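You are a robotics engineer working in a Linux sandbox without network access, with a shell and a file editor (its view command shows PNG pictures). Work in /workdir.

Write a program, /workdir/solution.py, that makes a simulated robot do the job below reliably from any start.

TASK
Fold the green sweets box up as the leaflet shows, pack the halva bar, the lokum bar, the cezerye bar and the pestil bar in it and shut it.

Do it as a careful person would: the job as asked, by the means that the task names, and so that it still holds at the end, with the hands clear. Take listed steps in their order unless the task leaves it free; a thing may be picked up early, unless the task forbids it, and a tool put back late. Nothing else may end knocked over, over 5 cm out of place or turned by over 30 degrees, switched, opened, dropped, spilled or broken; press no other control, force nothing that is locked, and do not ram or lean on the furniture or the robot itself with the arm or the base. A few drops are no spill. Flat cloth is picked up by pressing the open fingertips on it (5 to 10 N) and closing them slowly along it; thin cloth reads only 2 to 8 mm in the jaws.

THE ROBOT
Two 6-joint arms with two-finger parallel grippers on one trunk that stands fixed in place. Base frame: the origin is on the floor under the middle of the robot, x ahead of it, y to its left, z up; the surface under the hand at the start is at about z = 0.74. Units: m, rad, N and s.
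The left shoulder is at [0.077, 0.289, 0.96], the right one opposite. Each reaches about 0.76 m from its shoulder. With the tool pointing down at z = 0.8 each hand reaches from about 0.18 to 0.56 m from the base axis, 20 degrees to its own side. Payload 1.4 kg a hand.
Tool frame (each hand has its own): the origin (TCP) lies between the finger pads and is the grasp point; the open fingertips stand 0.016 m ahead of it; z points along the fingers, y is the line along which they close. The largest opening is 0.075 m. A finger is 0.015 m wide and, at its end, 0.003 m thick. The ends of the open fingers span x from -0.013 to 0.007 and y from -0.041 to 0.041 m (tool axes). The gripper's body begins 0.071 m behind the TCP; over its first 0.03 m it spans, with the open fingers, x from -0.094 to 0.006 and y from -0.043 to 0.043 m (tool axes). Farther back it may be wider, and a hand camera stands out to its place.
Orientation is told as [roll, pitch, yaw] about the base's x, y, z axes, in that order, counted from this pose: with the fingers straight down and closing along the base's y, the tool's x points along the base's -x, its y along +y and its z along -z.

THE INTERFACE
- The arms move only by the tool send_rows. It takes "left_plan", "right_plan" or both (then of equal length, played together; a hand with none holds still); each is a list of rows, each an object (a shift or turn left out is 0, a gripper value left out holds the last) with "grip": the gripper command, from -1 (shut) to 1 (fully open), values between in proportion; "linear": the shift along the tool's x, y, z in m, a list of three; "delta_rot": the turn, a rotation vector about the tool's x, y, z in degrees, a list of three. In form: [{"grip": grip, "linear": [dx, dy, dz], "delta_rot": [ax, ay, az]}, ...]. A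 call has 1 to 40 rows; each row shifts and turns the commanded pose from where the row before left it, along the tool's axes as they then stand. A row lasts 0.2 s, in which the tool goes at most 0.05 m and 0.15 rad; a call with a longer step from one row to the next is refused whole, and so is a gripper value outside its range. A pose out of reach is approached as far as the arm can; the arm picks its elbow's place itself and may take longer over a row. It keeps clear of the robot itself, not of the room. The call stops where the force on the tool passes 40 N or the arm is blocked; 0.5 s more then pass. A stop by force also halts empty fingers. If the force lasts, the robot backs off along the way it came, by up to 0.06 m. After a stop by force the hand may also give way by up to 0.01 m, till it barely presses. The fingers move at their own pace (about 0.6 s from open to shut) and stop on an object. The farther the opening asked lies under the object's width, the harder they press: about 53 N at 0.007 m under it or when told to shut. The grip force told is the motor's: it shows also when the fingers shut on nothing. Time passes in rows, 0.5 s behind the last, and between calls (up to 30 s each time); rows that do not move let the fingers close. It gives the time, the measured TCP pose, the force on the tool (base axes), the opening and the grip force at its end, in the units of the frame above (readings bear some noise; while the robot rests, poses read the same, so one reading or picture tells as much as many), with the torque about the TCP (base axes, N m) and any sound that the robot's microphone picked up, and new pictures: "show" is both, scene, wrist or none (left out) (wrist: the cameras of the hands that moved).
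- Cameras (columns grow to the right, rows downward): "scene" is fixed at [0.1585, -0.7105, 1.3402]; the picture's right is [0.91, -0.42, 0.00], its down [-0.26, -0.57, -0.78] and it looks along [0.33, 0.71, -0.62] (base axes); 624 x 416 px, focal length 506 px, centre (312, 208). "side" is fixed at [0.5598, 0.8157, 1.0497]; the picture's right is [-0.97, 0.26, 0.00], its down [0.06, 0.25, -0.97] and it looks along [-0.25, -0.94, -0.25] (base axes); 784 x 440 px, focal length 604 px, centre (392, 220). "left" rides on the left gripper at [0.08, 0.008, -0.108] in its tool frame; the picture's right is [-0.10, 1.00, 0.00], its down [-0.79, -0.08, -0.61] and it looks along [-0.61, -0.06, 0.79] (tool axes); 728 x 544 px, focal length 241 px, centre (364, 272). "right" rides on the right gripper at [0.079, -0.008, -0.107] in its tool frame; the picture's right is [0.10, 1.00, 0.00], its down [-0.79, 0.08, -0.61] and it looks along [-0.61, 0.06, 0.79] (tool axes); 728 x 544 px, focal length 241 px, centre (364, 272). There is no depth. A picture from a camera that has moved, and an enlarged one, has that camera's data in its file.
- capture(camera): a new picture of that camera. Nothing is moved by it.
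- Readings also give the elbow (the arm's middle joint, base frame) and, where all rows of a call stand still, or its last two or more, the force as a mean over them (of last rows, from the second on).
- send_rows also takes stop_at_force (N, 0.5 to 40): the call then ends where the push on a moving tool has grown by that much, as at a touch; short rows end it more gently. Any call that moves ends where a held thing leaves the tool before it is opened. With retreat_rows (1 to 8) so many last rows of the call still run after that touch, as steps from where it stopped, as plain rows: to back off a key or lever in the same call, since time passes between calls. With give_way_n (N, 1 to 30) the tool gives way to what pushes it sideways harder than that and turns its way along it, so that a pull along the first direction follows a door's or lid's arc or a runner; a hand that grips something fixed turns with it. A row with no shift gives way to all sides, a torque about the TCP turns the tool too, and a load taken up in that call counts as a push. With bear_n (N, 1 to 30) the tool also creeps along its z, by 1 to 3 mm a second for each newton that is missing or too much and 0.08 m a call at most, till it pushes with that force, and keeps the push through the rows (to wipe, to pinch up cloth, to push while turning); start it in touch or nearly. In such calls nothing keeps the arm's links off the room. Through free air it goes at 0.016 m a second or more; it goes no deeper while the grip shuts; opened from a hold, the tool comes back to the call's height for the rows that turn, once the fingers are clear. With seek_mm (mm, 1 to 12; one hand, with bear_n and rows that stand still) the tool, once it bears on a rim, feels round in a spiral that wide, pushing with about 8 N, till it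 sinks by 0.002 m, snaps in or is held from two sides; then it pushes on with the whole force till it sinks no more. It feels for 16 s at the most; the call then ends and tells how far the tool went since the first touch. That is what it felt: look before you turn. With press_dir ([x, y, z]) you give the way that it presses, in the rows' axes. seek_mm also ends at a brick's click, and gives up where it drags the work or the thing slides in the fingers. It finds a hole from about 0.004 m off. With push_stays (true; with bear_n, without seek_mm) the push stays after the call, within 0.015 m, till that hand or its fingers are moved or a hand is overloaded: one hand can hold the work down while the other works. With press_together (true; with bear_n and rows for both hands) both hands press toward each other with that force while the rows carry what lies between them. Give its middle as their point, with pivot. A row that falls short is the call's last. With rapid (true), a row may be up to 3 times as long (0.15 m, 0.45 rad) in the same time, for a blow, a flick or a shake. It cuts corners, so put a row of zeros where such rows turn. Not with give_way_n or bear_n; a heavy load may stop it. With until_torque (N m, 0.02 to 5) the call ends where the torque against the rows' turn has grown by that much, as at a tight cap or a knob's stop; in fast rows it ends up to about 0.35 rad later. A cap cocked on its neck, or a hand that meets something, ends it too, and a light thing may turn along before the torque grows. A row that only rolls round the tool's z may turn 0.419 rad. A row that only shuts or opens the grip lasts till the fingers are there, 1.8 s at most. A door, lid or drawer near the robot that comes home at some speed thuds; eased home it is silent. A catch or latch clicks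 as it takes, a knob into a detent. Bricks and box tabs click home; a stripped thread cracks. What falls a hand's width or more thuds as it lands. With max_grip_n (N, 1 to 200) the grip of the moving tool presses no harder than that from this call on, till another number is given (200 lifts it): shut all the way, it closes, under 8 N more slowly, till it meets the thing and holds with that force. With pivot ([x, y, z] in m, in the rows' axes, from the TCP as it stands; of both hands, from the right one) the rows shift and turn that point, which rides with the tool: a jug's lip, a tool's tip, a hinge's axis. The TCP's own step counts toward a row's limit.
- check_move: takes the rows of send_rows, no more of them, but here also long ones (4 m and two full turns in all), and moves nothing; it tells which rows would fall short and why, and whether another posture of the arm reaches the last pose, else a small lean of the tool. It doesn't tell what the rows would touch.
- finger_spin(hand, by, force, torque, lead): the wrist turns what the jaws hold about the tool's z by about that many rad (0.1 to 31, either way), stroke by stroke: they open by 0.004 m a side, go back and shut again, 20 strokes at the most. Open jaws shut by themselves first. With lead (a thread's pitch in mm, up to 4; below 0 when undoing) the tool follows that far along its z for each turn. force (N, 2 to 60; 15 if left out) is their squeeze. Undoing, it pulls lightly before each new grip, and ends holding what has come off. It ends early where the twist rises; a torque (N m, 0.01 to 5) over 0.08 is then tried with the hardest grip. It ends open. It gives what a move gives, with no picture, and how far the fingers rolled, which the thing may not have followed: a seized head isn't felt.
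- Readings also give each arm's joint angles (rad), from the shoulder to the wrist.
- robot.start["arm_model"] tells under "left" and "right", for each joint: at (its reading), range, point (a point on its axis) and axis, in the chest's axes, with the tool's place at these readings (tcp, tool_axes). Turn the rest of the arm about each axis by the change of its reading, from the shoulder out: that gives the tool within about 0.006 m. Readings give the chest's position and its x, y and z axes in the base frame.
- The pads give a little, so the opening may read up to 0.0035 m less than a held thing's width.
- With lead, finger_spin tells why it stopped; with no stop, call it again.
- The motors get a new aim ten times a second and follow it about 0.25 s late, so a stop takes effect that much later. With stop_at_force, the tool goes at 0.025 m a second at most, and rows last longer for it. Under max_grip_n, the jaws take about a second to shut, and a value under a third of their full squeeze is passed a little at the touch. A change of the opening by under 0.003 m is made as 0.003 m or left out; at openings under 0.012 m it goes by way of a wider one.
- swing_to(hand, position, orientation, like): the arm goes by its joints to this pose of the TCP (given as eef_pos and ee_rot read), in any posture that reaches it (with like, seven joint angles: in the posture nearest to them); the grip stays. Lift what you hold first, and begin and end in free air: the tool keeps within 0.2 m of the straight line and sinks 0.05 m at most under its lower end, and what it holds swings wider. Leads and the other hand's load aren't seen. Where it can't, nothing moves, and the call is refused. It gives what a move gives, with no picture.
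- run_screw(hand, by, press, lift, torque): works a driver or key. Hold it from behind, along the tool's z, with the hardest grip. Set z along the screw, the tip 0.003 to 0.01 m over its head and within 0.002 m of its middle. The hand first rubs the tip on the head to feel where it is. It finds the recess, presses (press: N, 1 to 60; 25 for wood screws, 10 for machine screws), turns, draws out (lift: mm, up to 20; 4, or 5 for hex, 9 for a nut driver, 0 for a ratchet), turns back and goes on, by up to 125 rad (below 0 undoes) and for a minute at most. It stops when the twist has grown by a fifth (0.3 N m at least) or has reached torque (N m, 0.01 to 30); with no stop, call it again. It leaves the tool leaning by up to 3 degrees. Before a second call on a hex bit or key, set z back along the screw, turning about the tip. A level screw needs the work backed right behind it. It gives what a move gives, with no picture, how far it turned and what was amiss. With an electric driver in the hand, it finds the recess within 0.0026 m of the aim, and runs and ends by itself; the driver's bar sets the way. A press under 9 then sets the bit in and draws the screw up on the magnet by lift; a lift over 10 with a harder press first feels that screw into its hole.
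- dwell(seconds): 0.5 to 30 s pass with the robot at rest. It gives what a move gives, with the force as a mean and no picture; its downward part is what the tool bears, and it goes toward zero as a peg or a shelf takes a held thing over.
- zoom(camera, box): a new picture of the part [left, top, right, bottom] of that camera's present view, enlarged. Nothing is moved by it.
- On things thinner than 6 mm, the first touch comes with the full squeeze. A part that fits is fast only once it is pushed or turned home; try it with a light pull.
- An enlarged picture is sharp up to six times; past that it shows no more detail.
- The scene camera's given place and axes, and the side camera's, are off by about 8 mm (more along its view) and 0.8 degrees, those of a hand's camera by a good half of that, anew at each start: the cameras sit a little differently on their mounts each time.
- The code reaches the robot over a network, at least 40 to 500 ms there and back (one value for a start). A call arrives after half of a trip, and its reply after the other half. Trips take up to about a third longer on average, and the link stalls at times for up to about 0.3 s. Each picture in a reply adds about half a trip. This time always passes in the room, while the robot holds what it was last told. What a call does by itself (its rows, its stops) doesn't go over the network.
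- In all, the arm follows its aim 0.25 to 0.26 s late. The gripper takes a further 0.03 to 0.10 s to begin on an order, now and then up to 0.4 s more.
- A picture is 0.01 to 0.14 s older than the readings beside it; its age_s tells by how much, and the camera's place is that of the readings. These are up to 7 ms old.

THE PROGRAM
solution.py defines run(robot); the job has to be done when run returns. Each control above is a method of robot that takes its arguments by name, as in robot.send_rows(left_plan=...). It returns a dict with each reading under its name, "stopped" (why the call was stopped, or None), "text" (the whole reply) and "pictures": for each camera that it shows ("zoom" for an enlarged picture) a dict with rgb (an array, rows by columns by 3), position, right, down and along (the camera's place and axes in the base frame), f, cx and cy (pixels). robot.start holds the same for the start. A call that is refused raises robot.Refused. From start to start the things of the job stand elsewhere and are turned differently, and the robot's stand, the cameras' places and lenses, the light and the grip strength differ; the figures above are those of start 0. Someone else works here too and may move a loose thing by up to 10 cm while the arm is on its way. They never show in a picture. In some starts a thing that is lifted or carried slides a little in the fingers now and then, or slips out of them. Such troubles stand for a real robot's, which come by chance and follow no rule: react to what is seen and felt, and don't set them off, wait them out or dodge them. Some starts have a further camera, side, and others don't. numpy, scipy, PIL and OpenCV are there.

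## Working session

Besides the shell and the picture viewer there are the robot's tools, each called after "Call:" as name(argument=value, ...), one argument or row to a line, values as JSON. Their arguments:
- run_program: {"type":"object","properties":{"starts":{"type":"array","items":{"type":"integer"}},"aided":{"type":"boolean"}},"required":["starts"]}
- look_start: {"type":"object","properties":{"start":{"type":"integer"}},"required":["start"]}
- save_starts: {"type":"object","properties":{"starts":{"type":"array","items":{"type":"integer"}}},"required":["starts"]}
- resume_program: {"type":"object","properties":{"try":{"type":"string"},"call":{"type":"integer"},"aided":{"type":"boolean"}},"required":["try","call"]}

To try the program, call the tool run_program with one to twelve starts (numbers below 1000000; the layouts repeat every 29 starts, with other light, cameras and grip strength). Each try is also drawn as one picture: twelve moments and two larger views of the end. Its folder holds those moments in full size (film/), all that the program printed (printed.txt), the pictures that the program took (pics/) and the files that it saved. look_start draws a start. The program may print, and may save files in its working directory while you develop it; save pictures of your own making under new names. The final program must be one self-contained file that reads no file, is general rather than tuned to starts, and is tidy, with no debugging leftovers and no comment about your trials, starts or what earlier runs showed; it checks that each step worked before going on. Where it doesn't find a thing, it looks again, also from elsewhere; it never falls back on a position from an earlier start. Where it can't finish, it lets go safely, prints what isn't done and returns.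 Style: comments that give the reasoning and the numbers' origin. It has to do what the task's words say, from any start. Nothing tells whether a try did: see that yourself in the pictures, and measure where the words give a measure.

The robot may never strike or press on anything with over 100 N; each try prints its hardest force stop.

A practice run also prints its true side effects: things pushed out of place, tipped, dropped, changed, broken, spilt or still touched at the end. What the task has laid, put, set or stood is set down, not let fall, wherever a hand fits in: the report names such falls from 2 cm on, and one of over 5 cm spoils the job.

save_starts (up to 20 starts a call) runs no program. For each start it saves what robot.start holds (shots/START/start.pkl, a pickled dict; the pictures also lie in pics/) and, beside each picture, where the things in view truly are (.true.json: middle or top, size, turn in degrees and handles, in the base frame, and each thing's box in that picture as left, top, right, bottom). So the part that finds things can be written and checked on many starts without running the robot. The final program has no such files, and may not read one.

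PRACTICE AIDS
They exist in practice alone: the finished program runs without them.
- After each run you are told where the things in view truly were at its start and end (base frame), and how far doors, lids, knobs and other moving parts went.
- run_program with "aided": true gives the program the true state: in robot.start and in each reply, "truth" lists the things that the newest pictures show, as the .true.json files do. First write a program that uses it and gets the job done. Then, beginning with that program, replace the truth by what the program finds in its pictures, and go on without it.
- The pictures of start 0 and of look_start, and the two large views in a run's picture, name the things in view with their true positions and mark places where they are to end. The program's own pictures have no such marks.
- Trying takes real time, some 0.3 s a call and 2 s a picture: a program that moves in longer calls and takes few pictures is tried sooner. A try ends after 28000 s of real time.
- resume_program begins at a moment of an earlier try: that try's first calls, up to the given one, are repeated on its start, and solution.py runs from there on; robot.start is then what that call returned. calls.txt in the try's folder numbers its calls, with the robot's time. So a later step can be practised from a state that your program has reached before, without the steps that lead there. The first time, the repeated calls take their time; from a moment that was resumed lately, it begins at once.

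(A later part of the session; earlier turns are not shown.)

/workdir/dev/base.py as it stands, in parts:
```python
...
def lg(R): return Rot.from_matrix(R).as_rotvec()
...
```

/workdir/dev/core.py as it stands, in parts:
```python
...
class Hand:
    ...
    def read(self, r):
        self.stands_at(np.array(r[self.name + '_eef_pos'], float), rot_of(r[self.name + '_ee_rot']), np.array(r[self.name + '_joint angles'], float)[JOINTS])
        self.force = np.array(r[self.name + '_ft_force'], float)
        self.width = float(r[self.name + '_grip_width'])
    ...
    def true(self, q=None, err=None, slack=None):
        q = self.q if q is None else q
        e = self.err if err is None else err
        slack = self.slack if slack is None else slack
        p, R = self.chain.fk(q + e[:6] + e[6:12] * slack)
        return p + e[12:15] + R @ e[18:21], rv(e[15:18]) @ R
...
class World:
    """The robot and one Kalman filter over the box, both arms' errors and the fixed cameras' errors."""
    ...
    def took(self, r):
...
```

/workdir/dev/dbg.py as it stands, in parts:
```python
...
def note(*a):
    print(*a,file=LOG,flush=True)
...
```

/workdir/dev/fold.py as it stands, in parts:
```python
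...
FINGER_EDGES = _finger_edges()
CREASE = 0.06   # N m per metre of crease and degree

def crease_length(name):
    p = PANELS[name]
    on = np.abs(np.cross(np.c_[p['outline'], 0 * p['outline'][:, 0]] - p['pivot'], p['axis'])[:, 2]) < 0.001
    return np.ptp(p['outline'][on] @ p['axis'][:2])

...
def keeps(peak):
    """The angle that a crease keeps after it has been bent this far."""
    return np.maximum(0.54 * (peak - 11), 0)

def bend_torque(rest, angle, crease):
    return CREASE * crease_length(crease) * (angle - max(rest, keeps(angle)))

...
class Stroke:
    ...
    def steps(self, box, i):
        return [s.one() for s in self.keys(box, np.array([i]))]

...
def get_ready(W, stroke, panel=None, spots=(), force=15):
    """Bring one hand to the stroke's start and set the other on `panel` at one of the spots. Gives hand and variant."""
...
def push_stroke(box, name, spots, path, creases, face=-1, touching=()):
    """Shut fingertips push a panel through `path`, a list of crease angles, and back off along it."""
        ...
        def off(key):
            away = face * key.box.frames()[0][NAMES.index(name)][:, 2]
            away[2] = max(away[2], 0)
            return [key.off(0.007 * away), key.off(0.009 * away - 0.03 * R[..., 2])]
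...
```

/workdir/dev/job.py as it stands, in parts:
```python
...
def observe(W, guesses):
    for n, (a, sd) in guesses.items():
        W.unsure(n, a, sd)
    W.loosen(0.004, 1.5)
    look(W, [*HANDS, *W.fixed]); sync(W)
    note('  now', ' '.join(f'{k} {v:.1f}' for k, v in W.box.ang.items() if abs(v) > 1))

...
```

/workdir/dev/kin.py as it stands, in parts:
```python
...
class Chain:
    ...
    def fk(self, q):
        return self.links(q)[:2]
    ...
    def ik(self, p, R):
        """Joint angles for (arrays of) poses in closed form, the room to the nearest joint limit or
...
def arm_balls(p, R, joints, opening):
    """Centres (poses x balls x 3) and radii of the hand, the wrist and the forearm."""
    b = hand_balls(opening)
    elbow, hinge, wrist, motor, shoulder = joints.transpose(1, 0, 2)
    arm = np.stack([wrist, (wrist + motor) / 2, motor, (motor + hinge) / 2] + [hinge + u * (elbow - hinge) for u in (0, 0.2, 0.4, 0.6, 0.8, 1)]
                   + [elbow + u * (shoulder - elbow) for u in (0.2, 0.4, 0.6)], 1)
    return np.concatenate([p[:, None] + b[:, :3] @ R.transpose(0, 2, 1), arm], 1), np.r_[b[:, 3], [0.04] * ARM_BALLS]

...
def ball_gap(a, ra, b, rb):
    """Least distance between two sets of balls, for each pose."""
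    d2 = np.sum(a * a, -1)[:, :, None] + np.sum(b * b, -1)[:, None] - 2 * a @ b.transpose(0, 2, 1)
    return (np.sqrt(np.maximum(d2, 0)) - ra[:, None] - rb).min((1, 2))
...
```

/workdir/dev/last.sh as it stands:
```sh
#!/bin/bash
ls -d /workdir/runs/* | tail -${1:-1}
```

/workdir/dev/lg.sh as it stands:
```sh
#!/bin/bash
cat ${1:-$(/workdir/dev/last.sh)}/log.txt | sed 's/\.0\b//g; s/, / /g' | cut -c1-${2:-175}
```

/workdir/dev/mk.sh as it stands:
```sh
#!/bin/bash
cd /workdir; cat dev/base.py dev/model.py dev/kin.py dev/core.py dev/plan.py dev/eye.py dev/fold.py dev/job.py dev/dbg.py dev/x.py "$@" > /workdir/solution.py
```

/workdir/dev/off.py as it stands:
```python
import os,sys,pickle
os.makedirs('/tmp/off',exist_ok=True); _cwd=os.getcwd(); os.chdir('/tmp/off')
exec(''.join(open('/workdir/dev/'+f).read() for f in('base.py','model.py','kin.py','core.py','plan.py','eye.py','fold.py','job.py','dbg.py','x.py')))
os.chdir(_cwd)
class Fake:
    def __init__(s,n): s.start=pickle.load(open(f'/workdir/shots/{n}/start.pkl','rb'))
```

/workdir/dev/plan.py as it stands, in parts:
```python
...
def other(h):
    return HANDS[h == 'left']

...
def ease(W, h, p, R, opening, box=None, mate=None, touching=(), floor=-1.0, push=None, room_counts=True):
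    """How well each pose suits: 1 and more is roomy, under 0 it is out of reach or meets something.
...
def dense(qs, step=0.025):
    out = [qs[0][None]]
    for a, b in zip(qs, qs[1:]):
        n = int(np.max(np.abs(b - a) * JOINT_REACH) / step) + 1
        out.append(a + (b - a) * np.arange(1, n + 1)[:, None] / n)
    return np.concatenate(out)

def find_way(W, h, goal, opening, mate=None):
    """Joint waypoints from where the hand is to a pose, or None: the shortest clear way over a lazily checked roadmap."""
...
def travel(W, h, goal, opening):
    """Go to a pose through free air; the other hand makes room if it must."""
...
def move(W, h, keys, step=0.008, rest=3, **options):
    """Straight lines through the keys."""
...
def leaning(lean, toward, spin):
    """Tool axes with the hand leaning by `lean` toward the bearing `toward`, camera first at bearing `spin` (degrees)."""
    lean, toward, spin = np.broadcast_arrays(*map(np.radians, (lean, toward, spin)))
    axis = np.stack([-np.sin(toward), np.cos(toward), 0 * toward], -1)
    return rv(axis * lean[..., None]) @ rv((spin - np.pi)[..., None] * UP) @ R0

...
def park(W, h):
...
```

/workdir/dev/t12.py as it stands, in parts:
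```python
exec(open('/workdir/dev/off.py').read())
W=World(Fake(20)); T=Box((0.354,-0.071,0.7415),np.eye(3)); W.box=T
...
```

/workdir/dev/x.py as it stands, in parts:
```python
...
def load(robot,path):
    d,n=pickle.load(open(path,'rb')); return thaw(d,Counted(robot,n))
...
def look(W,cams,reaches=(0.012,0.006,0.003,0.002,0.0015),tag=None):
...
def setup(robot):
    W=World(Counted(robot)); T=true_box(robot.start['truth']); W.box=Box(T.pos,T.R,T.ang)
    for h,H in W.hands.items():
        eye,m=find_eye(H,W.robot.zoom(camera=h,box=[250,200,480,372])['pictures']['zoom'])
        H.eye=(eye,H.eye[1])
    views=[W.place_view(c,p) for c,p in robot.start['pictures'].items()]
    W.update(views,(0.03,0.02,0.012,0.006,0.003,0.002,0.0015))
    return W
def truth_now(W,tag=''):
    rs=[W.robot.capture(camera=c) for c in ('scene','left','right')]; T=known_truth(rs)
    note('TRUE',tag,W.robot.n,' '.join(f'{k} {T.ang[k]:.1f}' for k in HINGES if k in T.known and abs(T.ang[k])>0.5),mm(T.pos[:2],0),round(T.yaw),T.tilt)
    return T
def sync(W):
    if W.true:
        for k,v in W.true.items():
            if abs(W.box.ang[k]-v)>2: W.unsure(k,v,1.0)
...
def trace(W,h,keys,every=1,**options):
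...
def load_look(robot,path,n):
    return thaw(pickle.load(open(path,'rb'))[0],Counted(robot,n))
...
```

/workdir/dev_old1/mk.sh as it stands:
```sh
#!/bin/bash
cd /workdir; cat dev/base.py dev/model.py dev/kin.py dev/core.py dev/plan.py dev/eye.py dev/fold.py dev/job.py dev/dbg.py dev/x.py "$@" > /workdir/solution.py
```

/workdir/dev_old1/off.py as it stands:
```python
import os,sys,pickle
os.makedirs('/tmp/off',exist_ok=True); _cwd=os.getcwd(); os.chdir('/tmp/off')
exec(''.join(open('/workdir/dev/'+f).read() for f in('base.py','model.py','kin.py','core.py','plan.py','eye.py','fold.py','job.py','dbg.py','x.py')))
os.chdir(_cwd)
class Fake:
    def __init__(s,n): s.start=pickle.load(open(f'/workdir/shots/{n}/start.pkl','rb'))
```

Call:
resume_program(
  try="030_start20",
  call=102,
  aided=true,
)

```text
start 20: the program ran to its end; ended at 195 s after 53 calls; force stops 0; side effects: none; picture: runs/031_start20/film.png
truly, at the start (base frame, m): green sweets box middle [0.354, -0.071, 0.741], turned 0.0 degrees; halva bar middle [0.273, 0.258, 0.749], turned -1.0 degrees; green sweets box inside top [0.354, -0.069, 0.743], turned 0.0 degrees; lokum bar middle [0.446, 0.293, 0.749], turned 77.0 degrees; cezerye bar middle [0.25, -0.302, 0.749], turned -4.0 degrees; pestil bar middle [0.401, -0.289, 0.749], turned -174.0 degrees; green sweets box inner wall middle [0.354, -0.212, 0.741], turned to 0.0 degrees (shut 90.0, open 0.0); green sweets box wall top middle [0.354, -0.186, 0.741], turned to -0.0 degrees (shut 90.0, open 0.0); green sweets box front wall middle [0.354, -0.16, 0.741], turned to -0.0 degrees (shut 90.0, open 0.0); green sweets box left front ear middle [0.235, -0.163, 0.741], turned to -0.0 degrees (shut 90.0, open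 0.0); green sweets box left lid wing middle [0.245, 0.105, 0.741], turned to 0.0 degrees (shut 90.0, open 0.0); green sweets box left back ear middle [0.235, 0.018, 0.741], turned to 0.0 degrees (shut 90.0, open 0.0); green sweets box lid middle [0.354, 0.102, 0.741], turned to -0.0 degrees (shut 90.0, open 0.0); green sweets box back wall middle [0.354, 0.018, 0.741], turned to -0.0 degrees (shut 90.0, open 0.0); green sweets box right front ear middle [0.473, -0.163, 0.741], turned to -0.0 degrees (shut 90.0, open 0.0); green sweets box left side middle [0.235, -0.071, 0.741], turned to 0.0 degrees (shut 90.0, open 0.0)
truly, at the end (base frame, m): green sweets box middle [0.336, -0.072, 0.742], turned -1.0 degrees; halva bar middle [0.273, 0.258, 0.749], turned -1.0 degrees; green sweets box inside top [0.336, -0.07, 0.743], turned -1.0 degrees; lokum bar middle [0.446, 0.293, 0.749], turned 77.0 degrees; cezerye bar middle [0.25, -0.302, 0.749], turned -4.0 degrees; pestil bar middle [0.401, -0.289, 0.749], turned -174.0 degrees; green sweets box right side middle [0.446, -0.073, 0.76], turned to 52.8 degrees (shut 90.0, open 0.0); green sweets box back wall middle [0.337, 0.017, 0.742], turned to -0.0 degrees (shut 90.0, open 0.0); green sweets box left back ear middle [0.218, 0.018, 0.742], turned to 0.1 degrees (shut 90.0, open 0.0); green sweets box left side middle [0.217, -0.07, 0.742], turned to 0.0 degrees (shut 90.0, open 0.0); green sweets box right back ear middle [0.447, 0.015, 0.76], turned to 0.6 degrees (shut 90.0, open 0.0); green sweets box right front ear middle [0.444, -0.165, 0.76], turned to 0.6 degrees (shut 90.0, open 0.0); green sweets box lid middle [0.338, 0.101, 0.742], turned to -0.0 degrees (shut 90.0, open 0.0); green sweets box front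 wall middle [0.335, -0.161, 0.742], turned to 0.0 degrees (shut 90.0, open 0.0); leaflet middle [0.621, -0.108, 0.873], turned -100.0 degrees; green sweets box left lid wing middle [0.229, 0.106, 0.742], turned to 0.0 degrees (shut 90.0, open 0.0)
truly, parts that move: green sweets box inner wall turns from 90 (shut) to 0 (open) degrees: 0 at the start, 0 to 0 on the way, 0 at the end; green sweets box wall top turns from 90 (shut) to 0 (open) degrees: -0 at the start, -0 to -0 on the way, -0 at the end; green sweets box front wall turns from 90 (shut) to 0 (open) degrees: -0 at the start, -0 to -0 on the way, 0 at the end; green sweets box left front ear turns from 90 (shut) to 0 (open) degrees: -0 at the start, -0 to -0 on the way, 0 at the end; green sweets box left lid wing turns from 90 (shut) to 0 (open) degrees: 0 at the start, 0 to 0 on the way, 0 at the end; green sweets box left back ear turns from 90 (shut) to 0 (open) degrees: 0 at the start, 0 to 0.1 on the way, 0.1 at the end; green sweets box lid turns from 90 (shut) to 0 (open) degrees: -0 at the start, -0 to -0 on the way, -0 at the end; green sweets box back wall turns from 90 (shut) to 0 (open) degrees: -0 at the start, -0.1 to -0 on the way, -0 at the end
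```

```bash
cd /workdir; dev/lg.sh | sed 's/tips \[[^]]*\] /tip /; s/ w .* lag/ lag/'
```

```text
look 103 left right scene side (854 1005) off [4 -4 -1] 1 
  now side+ 49.6
READY right 117 0.91
look 111 left (75 181) off [3 -1 -1] 1 side+ 50/45
look 113 right (90 140) off [6 -2 -1] 0 side+ 49/45
PEAK 110 0 plan [ 50.  62.  74.  86.  98. 110.]
   s 0 tip [145.4 -0.3 8.2] lag [1 0 3] [0 -0 -0] push [0 0 0] F [1 0 -2]  box [-6 2] 0
   s 1 tip [119.3 -2.8 22.9] lag [11 2 2] [1 -2 -0] push [-3 0 2] F [-8 -5 2] side+ 71 box [-6 2] 0
   s 2 tip [82.9 -4.9 29.5] lag [27 4 8] [2 -5 0] push [-8 0 1] F [-9 -4 2] side+ 112 box [-6 2] 0
   s 3 tip [60.2 -6.5 27.3] lag [29 6 10] [2 -6 0] push [-11 0 -4] F [-12 -3 -0] side+ 140 fear+ -10 bear+ -10 box [-6 2] 0
   s 4 tip [120.8 -3.8 35.9] lag [6 5 -9] [1 -2 0] push [-2 0 1] F [5 5 -3] side+ 54 fear+ -1 bear+ -1 box [-6 2] 0
   s 5 tip [146.8 -2 46] lag [-3 0 -2] [0 0 -0] push [0 0 0] F [-0 -1 2] side+ 58 fear+ -1 bear+ -1 box [-6 2] 0
look 126 left right scene side (606 874) off [4 -1 -0] 0 
  now side+ 57.7
SAVE p110 call 129 t 124.3
READY right 117 0.98 holder stays 0.89
look 131 right (106 148) off [4 -1 -0] 0 
PEAK 110 30 plan [ 58.  68.  79.  89. 100. 110.]
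   s 6 tip [135.5 -0.6 15.7] lag [4 0 6] [0 -1 0] push [0 0 0] F [-1 -0 -3] fear+ -1 bear+ -1 box [-4 1] 0
   s 7 tip [120.8 1.9 28.7] lag [4 -2 1] [0 -1 0] push [-2 -0 1] F [-7 -3 1] side+ 71 fear+ -1 bear+ -1 box [-4 1] 0
   s 8 tip [83.1 -2 31] lag [23 1 7] [1 -5 -0] push [-6 0 0] F [-7 -5 2] side+ 116 fear+ -1 bear+ -1 box [-4 1] 0
   s 9 tip [63.6 -6.5 28.3] lag [26 6 9] [1 -6 0] push [-10 0 -4] F [-8 -1 -0] side+ 138 fear+ -7 bear+ -7 box [-4 1] 0
TRUE dwelt 143 side+ 82.4 fear+ 0.6 bear+ 0.6 [336 -72] -1 0
   s 10 tip [99.4 -1.6 25.2] lag [24 2 4] [1 -6 0] push [-2 0 1] F [8 4 -2] side+ 69 box [-4 1] 0
   s 11 tip [142.3 2.8 52.5] lag [-2 -4 -3] [-1 -0 -0] push [0 0 0] F [-1 -1 2] side+ 53 box [-4 1] 0
look 148 left right scene side (716 878) off [2 -0 -0] 0 
  now side+ 50.9
SAVE p110 call 151 t 171.9
READY right 71 0.74
STOP None ['left hand out of reach approached as far as the arm can: row 28 (row 28: the arm would meet the other arm; short by 0.027 m and 0.07 rad)']
Traceback (most recent call last):
  File "solution.py" line 1183 in run
    try: run2(robot)
  File "solution.py" line 1192 in run2
    h,i=get_ready(W,st,'base',[(-40,0),(-40,30),(-40,-30),(0,0),(-70,0)],15); look(W,[h]); sync(W)
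  File "solution.py" line 976 in get_ready
    follow_way(W g way 0)
  File "solution.py" line 721 in follow_way
    raise Trouble('the way was blocked')
<run_path>.Trouble: the way was blocked
```

```bash
cd /workdir; python3 - <<'E'
s=open('dev/fold.py').read()
s=s.replace("CREASE = 0.06   # N m per metre of crease and degree","CREASE = 1.0   # N m per metre of crease")
s=s.replace("np.maximum(0.54 * (peak - 11), 0)","np.maximum(0.68 * peak - 12, 0)")
s=s.replace("CREASE * crease_length(crease) * (angle - max(rest, keeps(angle)))","CREASE * crease_length(crease) * min((angle - rest) / (16 + 0.45 * rest), 1)")
open('dev/fold.py','w').write(s)
E
cat > dev/e19.py <<'E'
def run2(robot):
    W=load_look(robot,'/workdir/runs/030_start20/look_0099.pkl',102); observe(W,{'side+':(50,5)})
    n='side+'
    for peak,T in((100,0),(100,30),(120,0),(120,30),(135,0),(150,0),(165,0)):
        a0=W.box.ang[n]; up=np.linspace(a0,peak,6); down=np.linspace(peak,max(keeps(peak),a0)-8,5)[1:]
        st=push_stroke(W.box,n,[(126,y) for y in(0,-35,35)],[{n:a} for a in[*up,*down]],[n]*6+[None]*4)
        if T==0 and peak==100: h,i=get_ready(W,st,'base',[(-40,0),(-40,30),(-40,-30),(0,0),(-70,0)],15)
        look(W,[h]); sync(W)
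        ks=st.steps(W.box,i); note('PEAK',peak,T,'plan',np.round(up))
        move(W,h,ks[:7],max_grip_n=200); trace(W,h,ks[7:8]); H=W.hands[h]; k=ks[7]
        for _ in range(2):
            way=k.push[:3]/np.linalg.norm(k.push[:3]); lag=(k.p-H.true()[0])@way
            if abs(lag)<0.0015: break
            k.push[:3]+=way*np.clip(300*lag,-2,2); trace(W,h,[k])
        if T:
            for t in(3,7,20): W.took(W.robot.dwell(seconds=t)); truth_now(W,'dwelt')
        move(W,h,ks[8:]); observe(W,{n:(keeps(peak),8)})
        if T: W.took(W.robot.dwell(seconds=20)); truth_now(W,'rested')
E
dev/mk.sh dev/e19.py
```

```text
(no output)
```

Call:
resume_program(
  try="030_start20",
  call=102,
  aided=true,
)

```text
start 20: the program ran to its end; ended at 307 s after 133 calls; force stops 0; side effects: gb box is still touched; picture: runs/032_start20/film.png
truly, at the start (base frame, m): green sweets box middle [0.354, -0.071, 0.741], turned 0.0 degrees; halva bar middle [0.273, 0.258, 0.749], turned -1.0 degrees; green sweets box inside top [0.354, -0.069, 0.743], turned 0.0 degrees; lokum bar middle [0.446, 0.293, 0.749], turned 77.0 degrees; cezerye bar middle [0.25, -0.302, 0.749], turned -4.0 degrees; pestil bar middle [0.401, -0.289, 0.749], turned -174.0 degrees; green sweets box inner wall middle [0.354, -0.212, 0.741], turned to 0.0 degrees (shut 90.0, open 0.0); green sweets box wall top middle [0.354, -0.186, 0.741], turned to -0.0 degrees (shut 90.0, open 0.0); green sweets box front wall middle [0.354, -0.16, 0.741], turned to -0.0 degrees (shut 90.0, open 0.0); green sweets box left front ear middle [0.235, -0.163, 0.741], turned to -0.0 degrees (shut 90.0, open 0.0); green sweets box left lid wing middle [0.245, 0.105, 0.741], turned to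 0.0 degrees (shut 90.0, open 0.0); green sweets box left back ear middle [0.235, 0.018, 0.741], turned to 0.0 degrees (shut 90.0, open 0.0); green sweets box lid middle [0.354, 0.102, 0.741], turned to -0.0 degrees (shut 90.0, open 0.0); green sweets box back wall middle [0.354, 0.018, 0.741], turned to -0.0 degrees (shut 90.0, open 0.0); green sweets box right front ear middle [0.473, -0.163, 0.741], turned to -0.0 degrees (shut 90.0, open 0.0); green sweets box left side middle [0.235, -0.071, 0.741], turned to 0.0 degrees (shut 90.0, open 0.0)
truly, at the end (base frame, m): green sweets box middle [0.337, -0.073, 0.741], turned -1.0 degrees; halva bar middle [0.273, 0.258, 0.749], turned -1.0 degrees; green sweets box inside top [0.338, -0.072, 0.743], turned -1.0 degrees; lokum bar middle [0.446, 0.293, 0.749], turned 77.0 degrees; cezerye bar middle [0.25, -0.302, 0.749], turned -4.0 degrees; pestil bar middle [0.401, -0.289, 0.749], turned -174.0 degrees; green sweets box right side middle [0.438, -0.075, 0.764], turned to 80.7 degrees (shut 90.0, open 0.0); green sweets box left side middle [0.218, -0.072, 0.742], turned to 0.0 degrees (shut 90.0, open 0.0); green sweets box back wall middle [0.339, 0.016, 0.741], turned to 0.0 degrees (shut 90.0, open 0.0); green sweets box right front ear middle [0.437, -0.166, 0.764], turned to -1.2 degrees (shut 90.0, open 0.0); green sweets box right back ear middle [0.439, 0.014, 0.764], turned to -1.2 degrees (shut 90.0, open 0.0); green sweets box front wall middle [0.336, -0.163, 0.742], turned to 0.0 degrees (shut 90.0, open 0.0); green sweets box left back ear middle [0.22, 0.016, 0.742], turned to 0.1 degrees (shut 90.0, open 0.0); green sweets box left front ear middle [0.217, -0.164, 0.742], turned to 0.0 degrees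 (shut 90.0, open 0.0); green sweets box wall top middle [0.336, -0.189, 0.742], turned to -0.0 degrees (shut 90.0, open 0.0); green sweets box inner wall middle [0.336, -0.214, 0.742], turned to 0.0 degrees (shut 90.0, open 0.0)
truly, parts that move: green sweets box inner wall turns from 90 (shut) to 0 (open) degrees: 0 at the start, 0 to 0 on the way, 0 at the end; green sweets box wall top turns from 90 (shut) to 0 (open) degrees: -0 at the start, -0 to -0 on the way, -0 at the end; green sweets box front wall turns from 90 (shut) to 0 (open) degrees: -0 at the start, -0 to -0 on the way, 0 at the end; green sweets box left front ear turns from 90 (shut) to 0 (open) degrees: -0 at the start, -0 to -0 on the way, 0 at the end; green sweets box left lid wing turns from 90 (shut) to 0 (open) degrees: 0 at the start, 0 to 0 on the way, 0 at the end; green sweets box left back ear turns from 90 (shut) to 0 (open) degrees: 0 at the start, 0 to 0.1 on the way, 0.1 at the end; green sweets box lid turns from 90 (shut) to 0 (open) degrees: -0 at the start, -0 to -0 on the way, 0 at the end; green sweets box back wall turns from 90 (shut) to 0 (open) degrees: -0 at the start, -0 to -0 on the way, 0 at the end
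```

```bash
cd /workdir; dev/lg.sh | sed 's/tips \[[^]]*\] /tip /; s/ w .* lag/ lag/' | grep -v ^look
```

```text
  now side+ 49.7
READY right 117 0.78
PEAK 100 0 plan [ 50.  60.  70.  80.  90. 100.]
   s 0 tip [88.3 -2.7 21.1] lag [13 3 10] [1 -2 0] push [-4 0 -1] F [-9 -4 2] side+ 115 box [-3 2] 0
   s 1 tip [90 -2.7 21.7] lag [11 3 9] [1 -2 0] push [-2 0 -0] F [-5 -2 3] side+ 115 box [-3 2] 0
   s 2 tip [97.5 -2.6 24.3] lag [3 3 6] [1 -0 0] push [-0 0 -0] F [-2 -0 3] side+ 106 box [-3 2] 0
  now side+ 48
PEAK 100 30 plan [ 48.  58.  69.  79.  90. 100.]
   s 3 tip [89.1 -4 22.7] lag [12 4 8] [1 -3 0] push [-4 0 -1] F [-8 -4 2] side+ 115 box [-2 0] 0
   s 4 tip [90.7 -3.5 23] lag [10 4 8] [1 -2 0] push [-2 0 -0] F [-3 0 2] side+ 115 box [-2 0] 0
   s 5 tip [98 -3.1 25.5] lag [3 4 5] [1 -0 0] push [-0 -0 -0] F [-1 0 2] side+ 106 box [-2 0] 0
TRUE dwelt 137 side+ 104.8 [336 -72] -1 0
TRUE dwelt 141 side+ 103.3 [337 -72] -1 0
TRUE dwelt 145 side+ 100.1 [337 -72] -1 0
  now side+ 52.4
TRUE rested 154 side+ 53.9 [337 -72] -1 0
PEAK 120 0 plan [ 52.  66.  79.  93. 106. 120.]
   s 6 tip [80.4 -5.1 22.7] lag [6 5 5] [1 -1 0] push [-4 0 -2] F [-9 -3 0] side+ 129 box [-1 1] 0
   s 7 tip [82.3 -4.5 23.2] lag [4 5 5] [1 -1 0] push [-2 0 -1] F [-6 -2 1] side+ 128 box [-1 1] 0
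   s 8 tip [87.3 -4.5 26] lag [-1 5 2] [1 1 1] push [-0 0 -0] F [-4 1 2] side+ 118 box [-1 1] 0
  now side+ 70.7
PEAK 120 30 plan [ 71.  81.  90. 100. 110. 120.]
   s 9 tip [78.8 -2.4 23.4] lag [7 2 5] [1 -1 0] push [-4 0 -2] F [-8 -2 0] side+ 132 box [-1 1] 0
   s 10 tip [80.4 -2 23.9] lag [6 2 4] [1 -1 0] push [-2 0 -1] F [-4 -1 0] side+ 132 box [-1 1] 0
   s 11 tip [87.1 -1.4 28.3] lag [-1 2 -0] [1 1 0] push [-0 0 -0] F [-4 -1 2] side+ 118 box [-1 0] 0
TRUE dwelt 179 side+ 117.2 [337 -73] -1 0
TRUE dwelt 183 side+ 116.6 [337 -73] -1 0
TRUE dwelt 187 side+ 115.3 [337 -73] -1 0
  now side+ 75.1
TRUE rested 196 side+ 76.1 [337 -73] -1 0
PEAK 135 0 plan [ 75.  87.  99. 111. 123. 135.]
   s 12 tip [78.8 -1.6 20.1] lag [-0 2 4] [0 0 0] push [-3 0 -3] F [-8 -3 0] side+ 134 box [-2 1] 0
   s 13 tip [79.1 -1.6 20.3] lag [-0 2 4] [0 0 0] push [-2 0 -2] F [-5 -2 0] side+ 134 box [-2 1] 0
   s 14 tip [79.5 -1.8 20.7] lag [-1 2 3] [0 0 0] push [-2 0 -2] F [-5 -1 0] side+ 134 box [-2 1] 0
  now side+ 78.2
PEAK 150 0 plan [ 78.  93. 107. 121. 136. 150.]
   s 15 tip [78.8 -2.1 19.6] lag [-6 2 -2] [0 1 0] push [-2 -0 -4] F [-8 -2 -2] side+ 135 fear+ -1 bear+ -1 box [-2 1] 0
   s 16 tip [78.1 -2.6 19] lag [-5 3 -1] [1 1 0] push [-3 0 -5] F [-8 -1 -2] side+ 135 fear+ -2 bear+ -2 box [-2 1] 0
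   s 17 tip [77.4 -3.1 18.4] lag [-5 3 -0] [1 1 0] push [-3 -0 -6] F [-8 -3 -4] side+ 136 fear+ -3 bear+ -3 box [-2 1] 0
  now side+ 79.9
PEAK 165 0 plan [ 80.  97. 114. 131. 148. 165.]
   s 18 tip [82.3 0.2 14.7] lag [-13 -0 -4] [-0 3 0] push [-1 0 -4] F [-4 2 -7] side+ 136 fear+ -2 bear+ -2 box [-2 1] 0
   s 19 tip [83 0.3 12.9] lag [-14 -0 -2] [-0 3 0] push [-2 0 -6] F [-1 3 -10] side+ 136 fear+ -3 bear+ -3 box [-2 1] 0
   s 20 tip [83.1 0.4 11.9] lag [-14 -0 -1] [-0 3 1] push [-2 0 -8] F [-4 2 -10] side+ 136 fear+ -3 bear+ -3 box [-2 1] 0
  now side+ 80.4
```

```bash
cd /workdir; cat > dev/e20.py <<'E'
def run2(robot):
    W=setup(robot); rng=np.random.default_rng(2); out=[]
    for h in ('right','left'):
        g=other(h); s=1 if g=='left' else -1
        for trial in range(5):
            park(W,h)
            while True:
                p=rng.uniform([0.28,-0.1,0.79],[0.46,0.1,0.82]); R=leaning(rng.uniform(0,45),rng.uniform(0,360),rng.uniform(0,360))
                if ease(W,g,p[None],R[None],0.0)[0]>0.9 and find_way(W,g,(p,R),0.0) is not None: break
            travel(W,g,(p,R),0.0); G=W.hands[g]
            pg,Rg=G.chain.fk(G.cmd); cg,rg=arm_balls(pg[None],Rg[None],G.chain.ik(pg[None],Rg[None])[2],0.0)
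            H=W.hands[h]; n=0; tries=0
            while n<55 and tries<20000:
                tries+=1
                p=pg+rng.uniform([-0.2,-0.2,-0.05],[0.2,0.2,0.12]); R=leaning(rng.uniform(0,45),rng.uniform(0,360),rng.uniform(0,360))
                q,room,j=H.chain.ik(p[None],R[None])
                if room[0]<0.06 or p[0]<0.24: continue
                c,r=arm_balls(p[None],R[None],j,0.075); gap=ball_gap(c,r,cg,rg)[0]
                if not -0.012<gap<0.04: continue
                qm=q[0]-[0.3,0,0,0,0,0]
                qs=[H.cmd+u*(qm-H.cmd) for u in(0,0.33,0.66,1)]+[q[0]]
                pp,RR=H.chain.fk(dense(np.array([H.cmd,qm,q[0]]),0.05)); cc,rr=arm_balls(pp,RR,H.chain.ik(pp,RR)[2],0.075); gg=ball_gap(cc,rr,cg,rg)
                if gg[:-1].min()<gap or gg[:-7].min()<0.04 or H.chain.ik(pp,RR)[1].min()<0.03: continue
                rows=[]
                for a,b in zip(qs,qs[1:]):
                    (pa,Ra),(pb,Rb)=H.chain.fk(a),H.chain.fk(b)
                    rows.append({'linear':(Ra.T@(pb-pa)).tolist(),'delta_rot':np.degrees(lg(Ra.T@Rb)).tolist()})
                t=robot.check_move(**{h+'_plan':rows})['text']; n+=1
                out.append((h,p,R,gap,t,pg,Rg,G.chain.fk(G.q)))
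            pickle.dump(out,open('probe2.pkl','wb'))
        park(W,g)
E
dev/mk.sh dev/e20.py
```

```text
(no output)
```

Call:
run_program(
  starts=[6],
  aided=true,
)

```text
start 6: the program ran to its end; ended at 237 s after 521 calls; force stops 0; side effects: none; picture: runs/033_start6/film.png
truly, at the start (base frame, m): green sweets box middle [0.464, -0.066, 0.741], turned -7.0 degrees; halva bar middle [0.325, 0.258, 0.749], turned 101.0 degrees; green sweets box inside top [0.465, -0.064, 0.743], turned -7.0 degrees; lokum bar middle [0.646, 0.208, 0.749], turned 42.0 degrees; cezerye bar middle [0.475, -0.354, 0.749], turned 151.0 degrees; pestil bar middle [0.342, -0.355, 0.749], turned -141.0 degrees; green sweets box left back ear middle [0.357, 0.036, 0.741], turned to 0.0 degrees (shut 90.0, open 0.0); green sweets box left front ear middle [0.336, -0.143, 0.741], turned to -0.0 degrees (shut 90.0, open 0.0); green sweets box left lid wing middle [0.377, 0.122, 0.741], turned to 0.0 degrees (shut 90.0, open 0.0); green sweets box inner wall middle [0.448, -0.205, 0.741], turned to 0.0 degrees (shut 90.0, open 0.0); green sweets box left side middle [0.346, -0.052, 0.741], turned to 0.0 degrees (shut 90.0, open 0.0); green sweets box wall top middle [0.451, -0.18, 0.741], turned to -0.0 degrees (shut 90.0, open 0.0); green sweets box front wall middle [0.454, -0.155, 0.741], turned to -0.0 degrees (shut 90.0, open 0.0); green sweets box back wall middle [0.475, 0.023, 0.741], turned to -0.0 degrees (shut 90.0, open 0.0); green sweets box lid middle [0.485, 0.106, 0.741], turned to -0.0 degrees (shut 90.0, open 0.0); green sweets box lid flap middle [0.494, 0.185, 0.741], turned to 0.0 degrees (shut 90.0, open 0.0)
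truly, at the end (base frame, m): green sweets box middle [0.464, -0.066, 0.741], turned -7.0 degrees; halva bar middle [0.325, 0.258, 0.749], turned 101.0 degrees; green sweets box inside top [0.465, -0.064, 0.743], turned -7.0 degrees; lokum bar middle [0.646, 0.208, 0.749], turned 42.0 degrees; cezerye bar middle [0.475, -0.354, 0.749], turned 151.0 degrees; pestil bar middle [0.342, -0.355, 0.749], turned -141.0 degrees; green sweets box left front ear middle [0.336, -0.143, 0.741], turned to -0.0 degrees (shut 90.0, open 0.0); green sweets box inner wall middle [0.448, -0.205, 0.741], turned to 0.0 degrees (shut 90.0, open 0.0); green sweets box left lid wing middle [0.377, 0.122, 0.741], turned to 0.0 degrees (shut 90.0, open 0.0); green sweets box wall top middle [0.451, -0.18, 0.741], turned to -0.0 degrees (shut 90.0, open 0.0); green sweets box front wall middle [0.454, -0.155, 0.741], turned to -0.0 degrees (shut 90.0, open 0.0); green sweets box lid flap middle [0.494, 0.185, 0.741], turned to 0.0 degrees (shut 90.0, open 0.0); green sweets box left side middle [0.346, -0.052, 0.741], turned to 0.0 degrees (shut 90.0, open 0.0); green sweets box lid middle [0.485, 0.106, 0.741], turned to -0.0 degrees (shut 90.0, open 0.0); green sweets box left back ear middle [0.357, 0.036, 0.741], turned to 0.0 degrees (shut 90.0, open 0.0); green sweets box right front ear middle [0.572, -0.171, 0.741], turned to -0.0 degrees (shut 90.0, open 0.0)
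truly, parts that move: green sweets box left back ear turns from 90 (shut) to 0 (open) degrees: 0 at the start, 0 to 0 on the way, 0 at the end; green sweets box left front ear turns from 90 (shut) to 0 (open) degrees: -0 at the start, -0 to -0 on the way, -0 at the end; green sweets box left lid wing turns from 90 (shut) to 0 (open) degrees: 0 at the start, 0 to 0 on the way, 0 at the end; green sweets box inner wall turns from 90 (shut) to 0 (open) degrees: 0 at the start, 0 to 0 on the way, 0 at the end; green sweets box left side turns from 90 (shut) to 0 (open) degrees: 0 at the start, 0 to 0 on the way, 0 at the end; green sweets box wall top turns from 90 (shut) to 0 (open) degrees: -0 at the start, -0 to -0 on the way, -0 at the end; green sweets box front wall turns from 90 (shut) to 0 (open) degrees: -0 at the start, -0 to -0 on the way, -0 at the end; green sweets box back wall turns from 90 (shut) to 0 (open) degrees: -0 at the start, -0 to -0 on the way, -0 at the end
```

```bash
cd /workdir; R=$(dev/last.sh); cat $R/log.txt; cp $R/probe2.pkl dev/; cat > /tmp/t.py <<'E'
exec(open('/workdir/dev/off.py').read())
import re,collections
from scipy.optimize import differential_evolution
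o=pickle.load(open('/workdir/dev/probe2.pkl','rb'))
c=collections.Counter(re.sub(r'-?\d+\.\d+','#',x[4])[:90] for x in o)
for k,v in c.most_common(6): print(v,k)
o=[x for x in o if 'every' in x[4] or 'row 4 (row 4: the arm would meet the other' in x[4]]
W=World(Fake(6)); y=np.array(['other' in x[4] for x in o]); gap=np.array([x[3] for x in o])
bins=np.arange(-15,45,5)
print(np.histogram(gap[y]*1000,bins)[0]); print(np.histogram(gap[~y]*1000,bins)[0])
D=[]
for h,p,R,_,_,pg,Rg,_ in o:
    c,r=arm_balls(p[None],R[None],W.hands[h].chain.ik(p[None],R[None])[2],0.075); cg,rg=arm_balls(pg[None],Rg[None],W.hands[other(h)].chain.ik(pg[None],Rg[None])[2],0.0)
    n=len(r); gr=np.zeros(n,int); gr[n-35:n-23]=1; gr[n-23:n-18]=2; gr[n-18:n-13]=3; gr[n-13:n-11]=4; gr[n-11:n-9]=5; gr[n-9:n-6]=6; gr[n-6:]=7
    d=np.linalg.norm(c[0][:,None]-cg[0],axis=2)-r[:,None]-rg
    D.append([[d[gr==a][:,gr==b].min() for b in range(8)] for a in range(8)])
D=np.array(D)
def gaps(x): return (D-x[:,None]-x).min((1,2))
def loss(x):
    g=gaps(x); z=np.where(y,g,-g)/0.003
    return np.minimum(np.logaddexp(0,z),3+0.1*np.maximum(z,0)).sum()+np.sum((x/0.02)**2)
res=differential_evolution(loss,[(-0.02,0.025)]*8,maxiter=100,seed=1,polish=False)
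print('fing palm motor cam wrist wmotor fore elbow',res.fun,np.round(res.x*1000)); gm=gaps(res.x)
print(np.histogram(gm[y]*1000,bins)[0]); print(np.histogram(gm[~y]*1000,bins)[0])
for i in np.flatnonzero(y&(gm>0.008)): print(round(gm[i]*1000),np.unravel_index((D[i]-res.x[:,None]-res.x).argmin(),(8,8)),o[i][4][75:110])
E
python3 /tmp/t.py
```

```text
465 every row is in reach
19 right hand would fall short: row 4 (row 4: the arm would meet the other arm; short by # m 
11 left hand would fall short: row 4 (row 4: the arm would meet the other arm; short by # m a
[ 8 12  8  2  0  0  0  0  0  0  0]
[10 42 57 61 52 47 42 38 44 40 32]
fing palm motor cam wrist wmotor fore elbow 52.71353699251873 [-11. -15.  -9.  -5.  -5.  -7.   3.   1.]
[ 0  7  7 12  1  3  0  0  0  0  0]
[ 0  2  3 17 37 49 54 61 50 36 41]
12 (np.int64(3), np.int64(0)) ; short by 0.012 m and 0.035 rad; n
13 (np.int64(0), np.int64(5)) ; short by 0.01 m and 0.035 rad; no
13 (np.int64(3), np.int64(6))  short by 0.005 m and 0.017 rad; no
```

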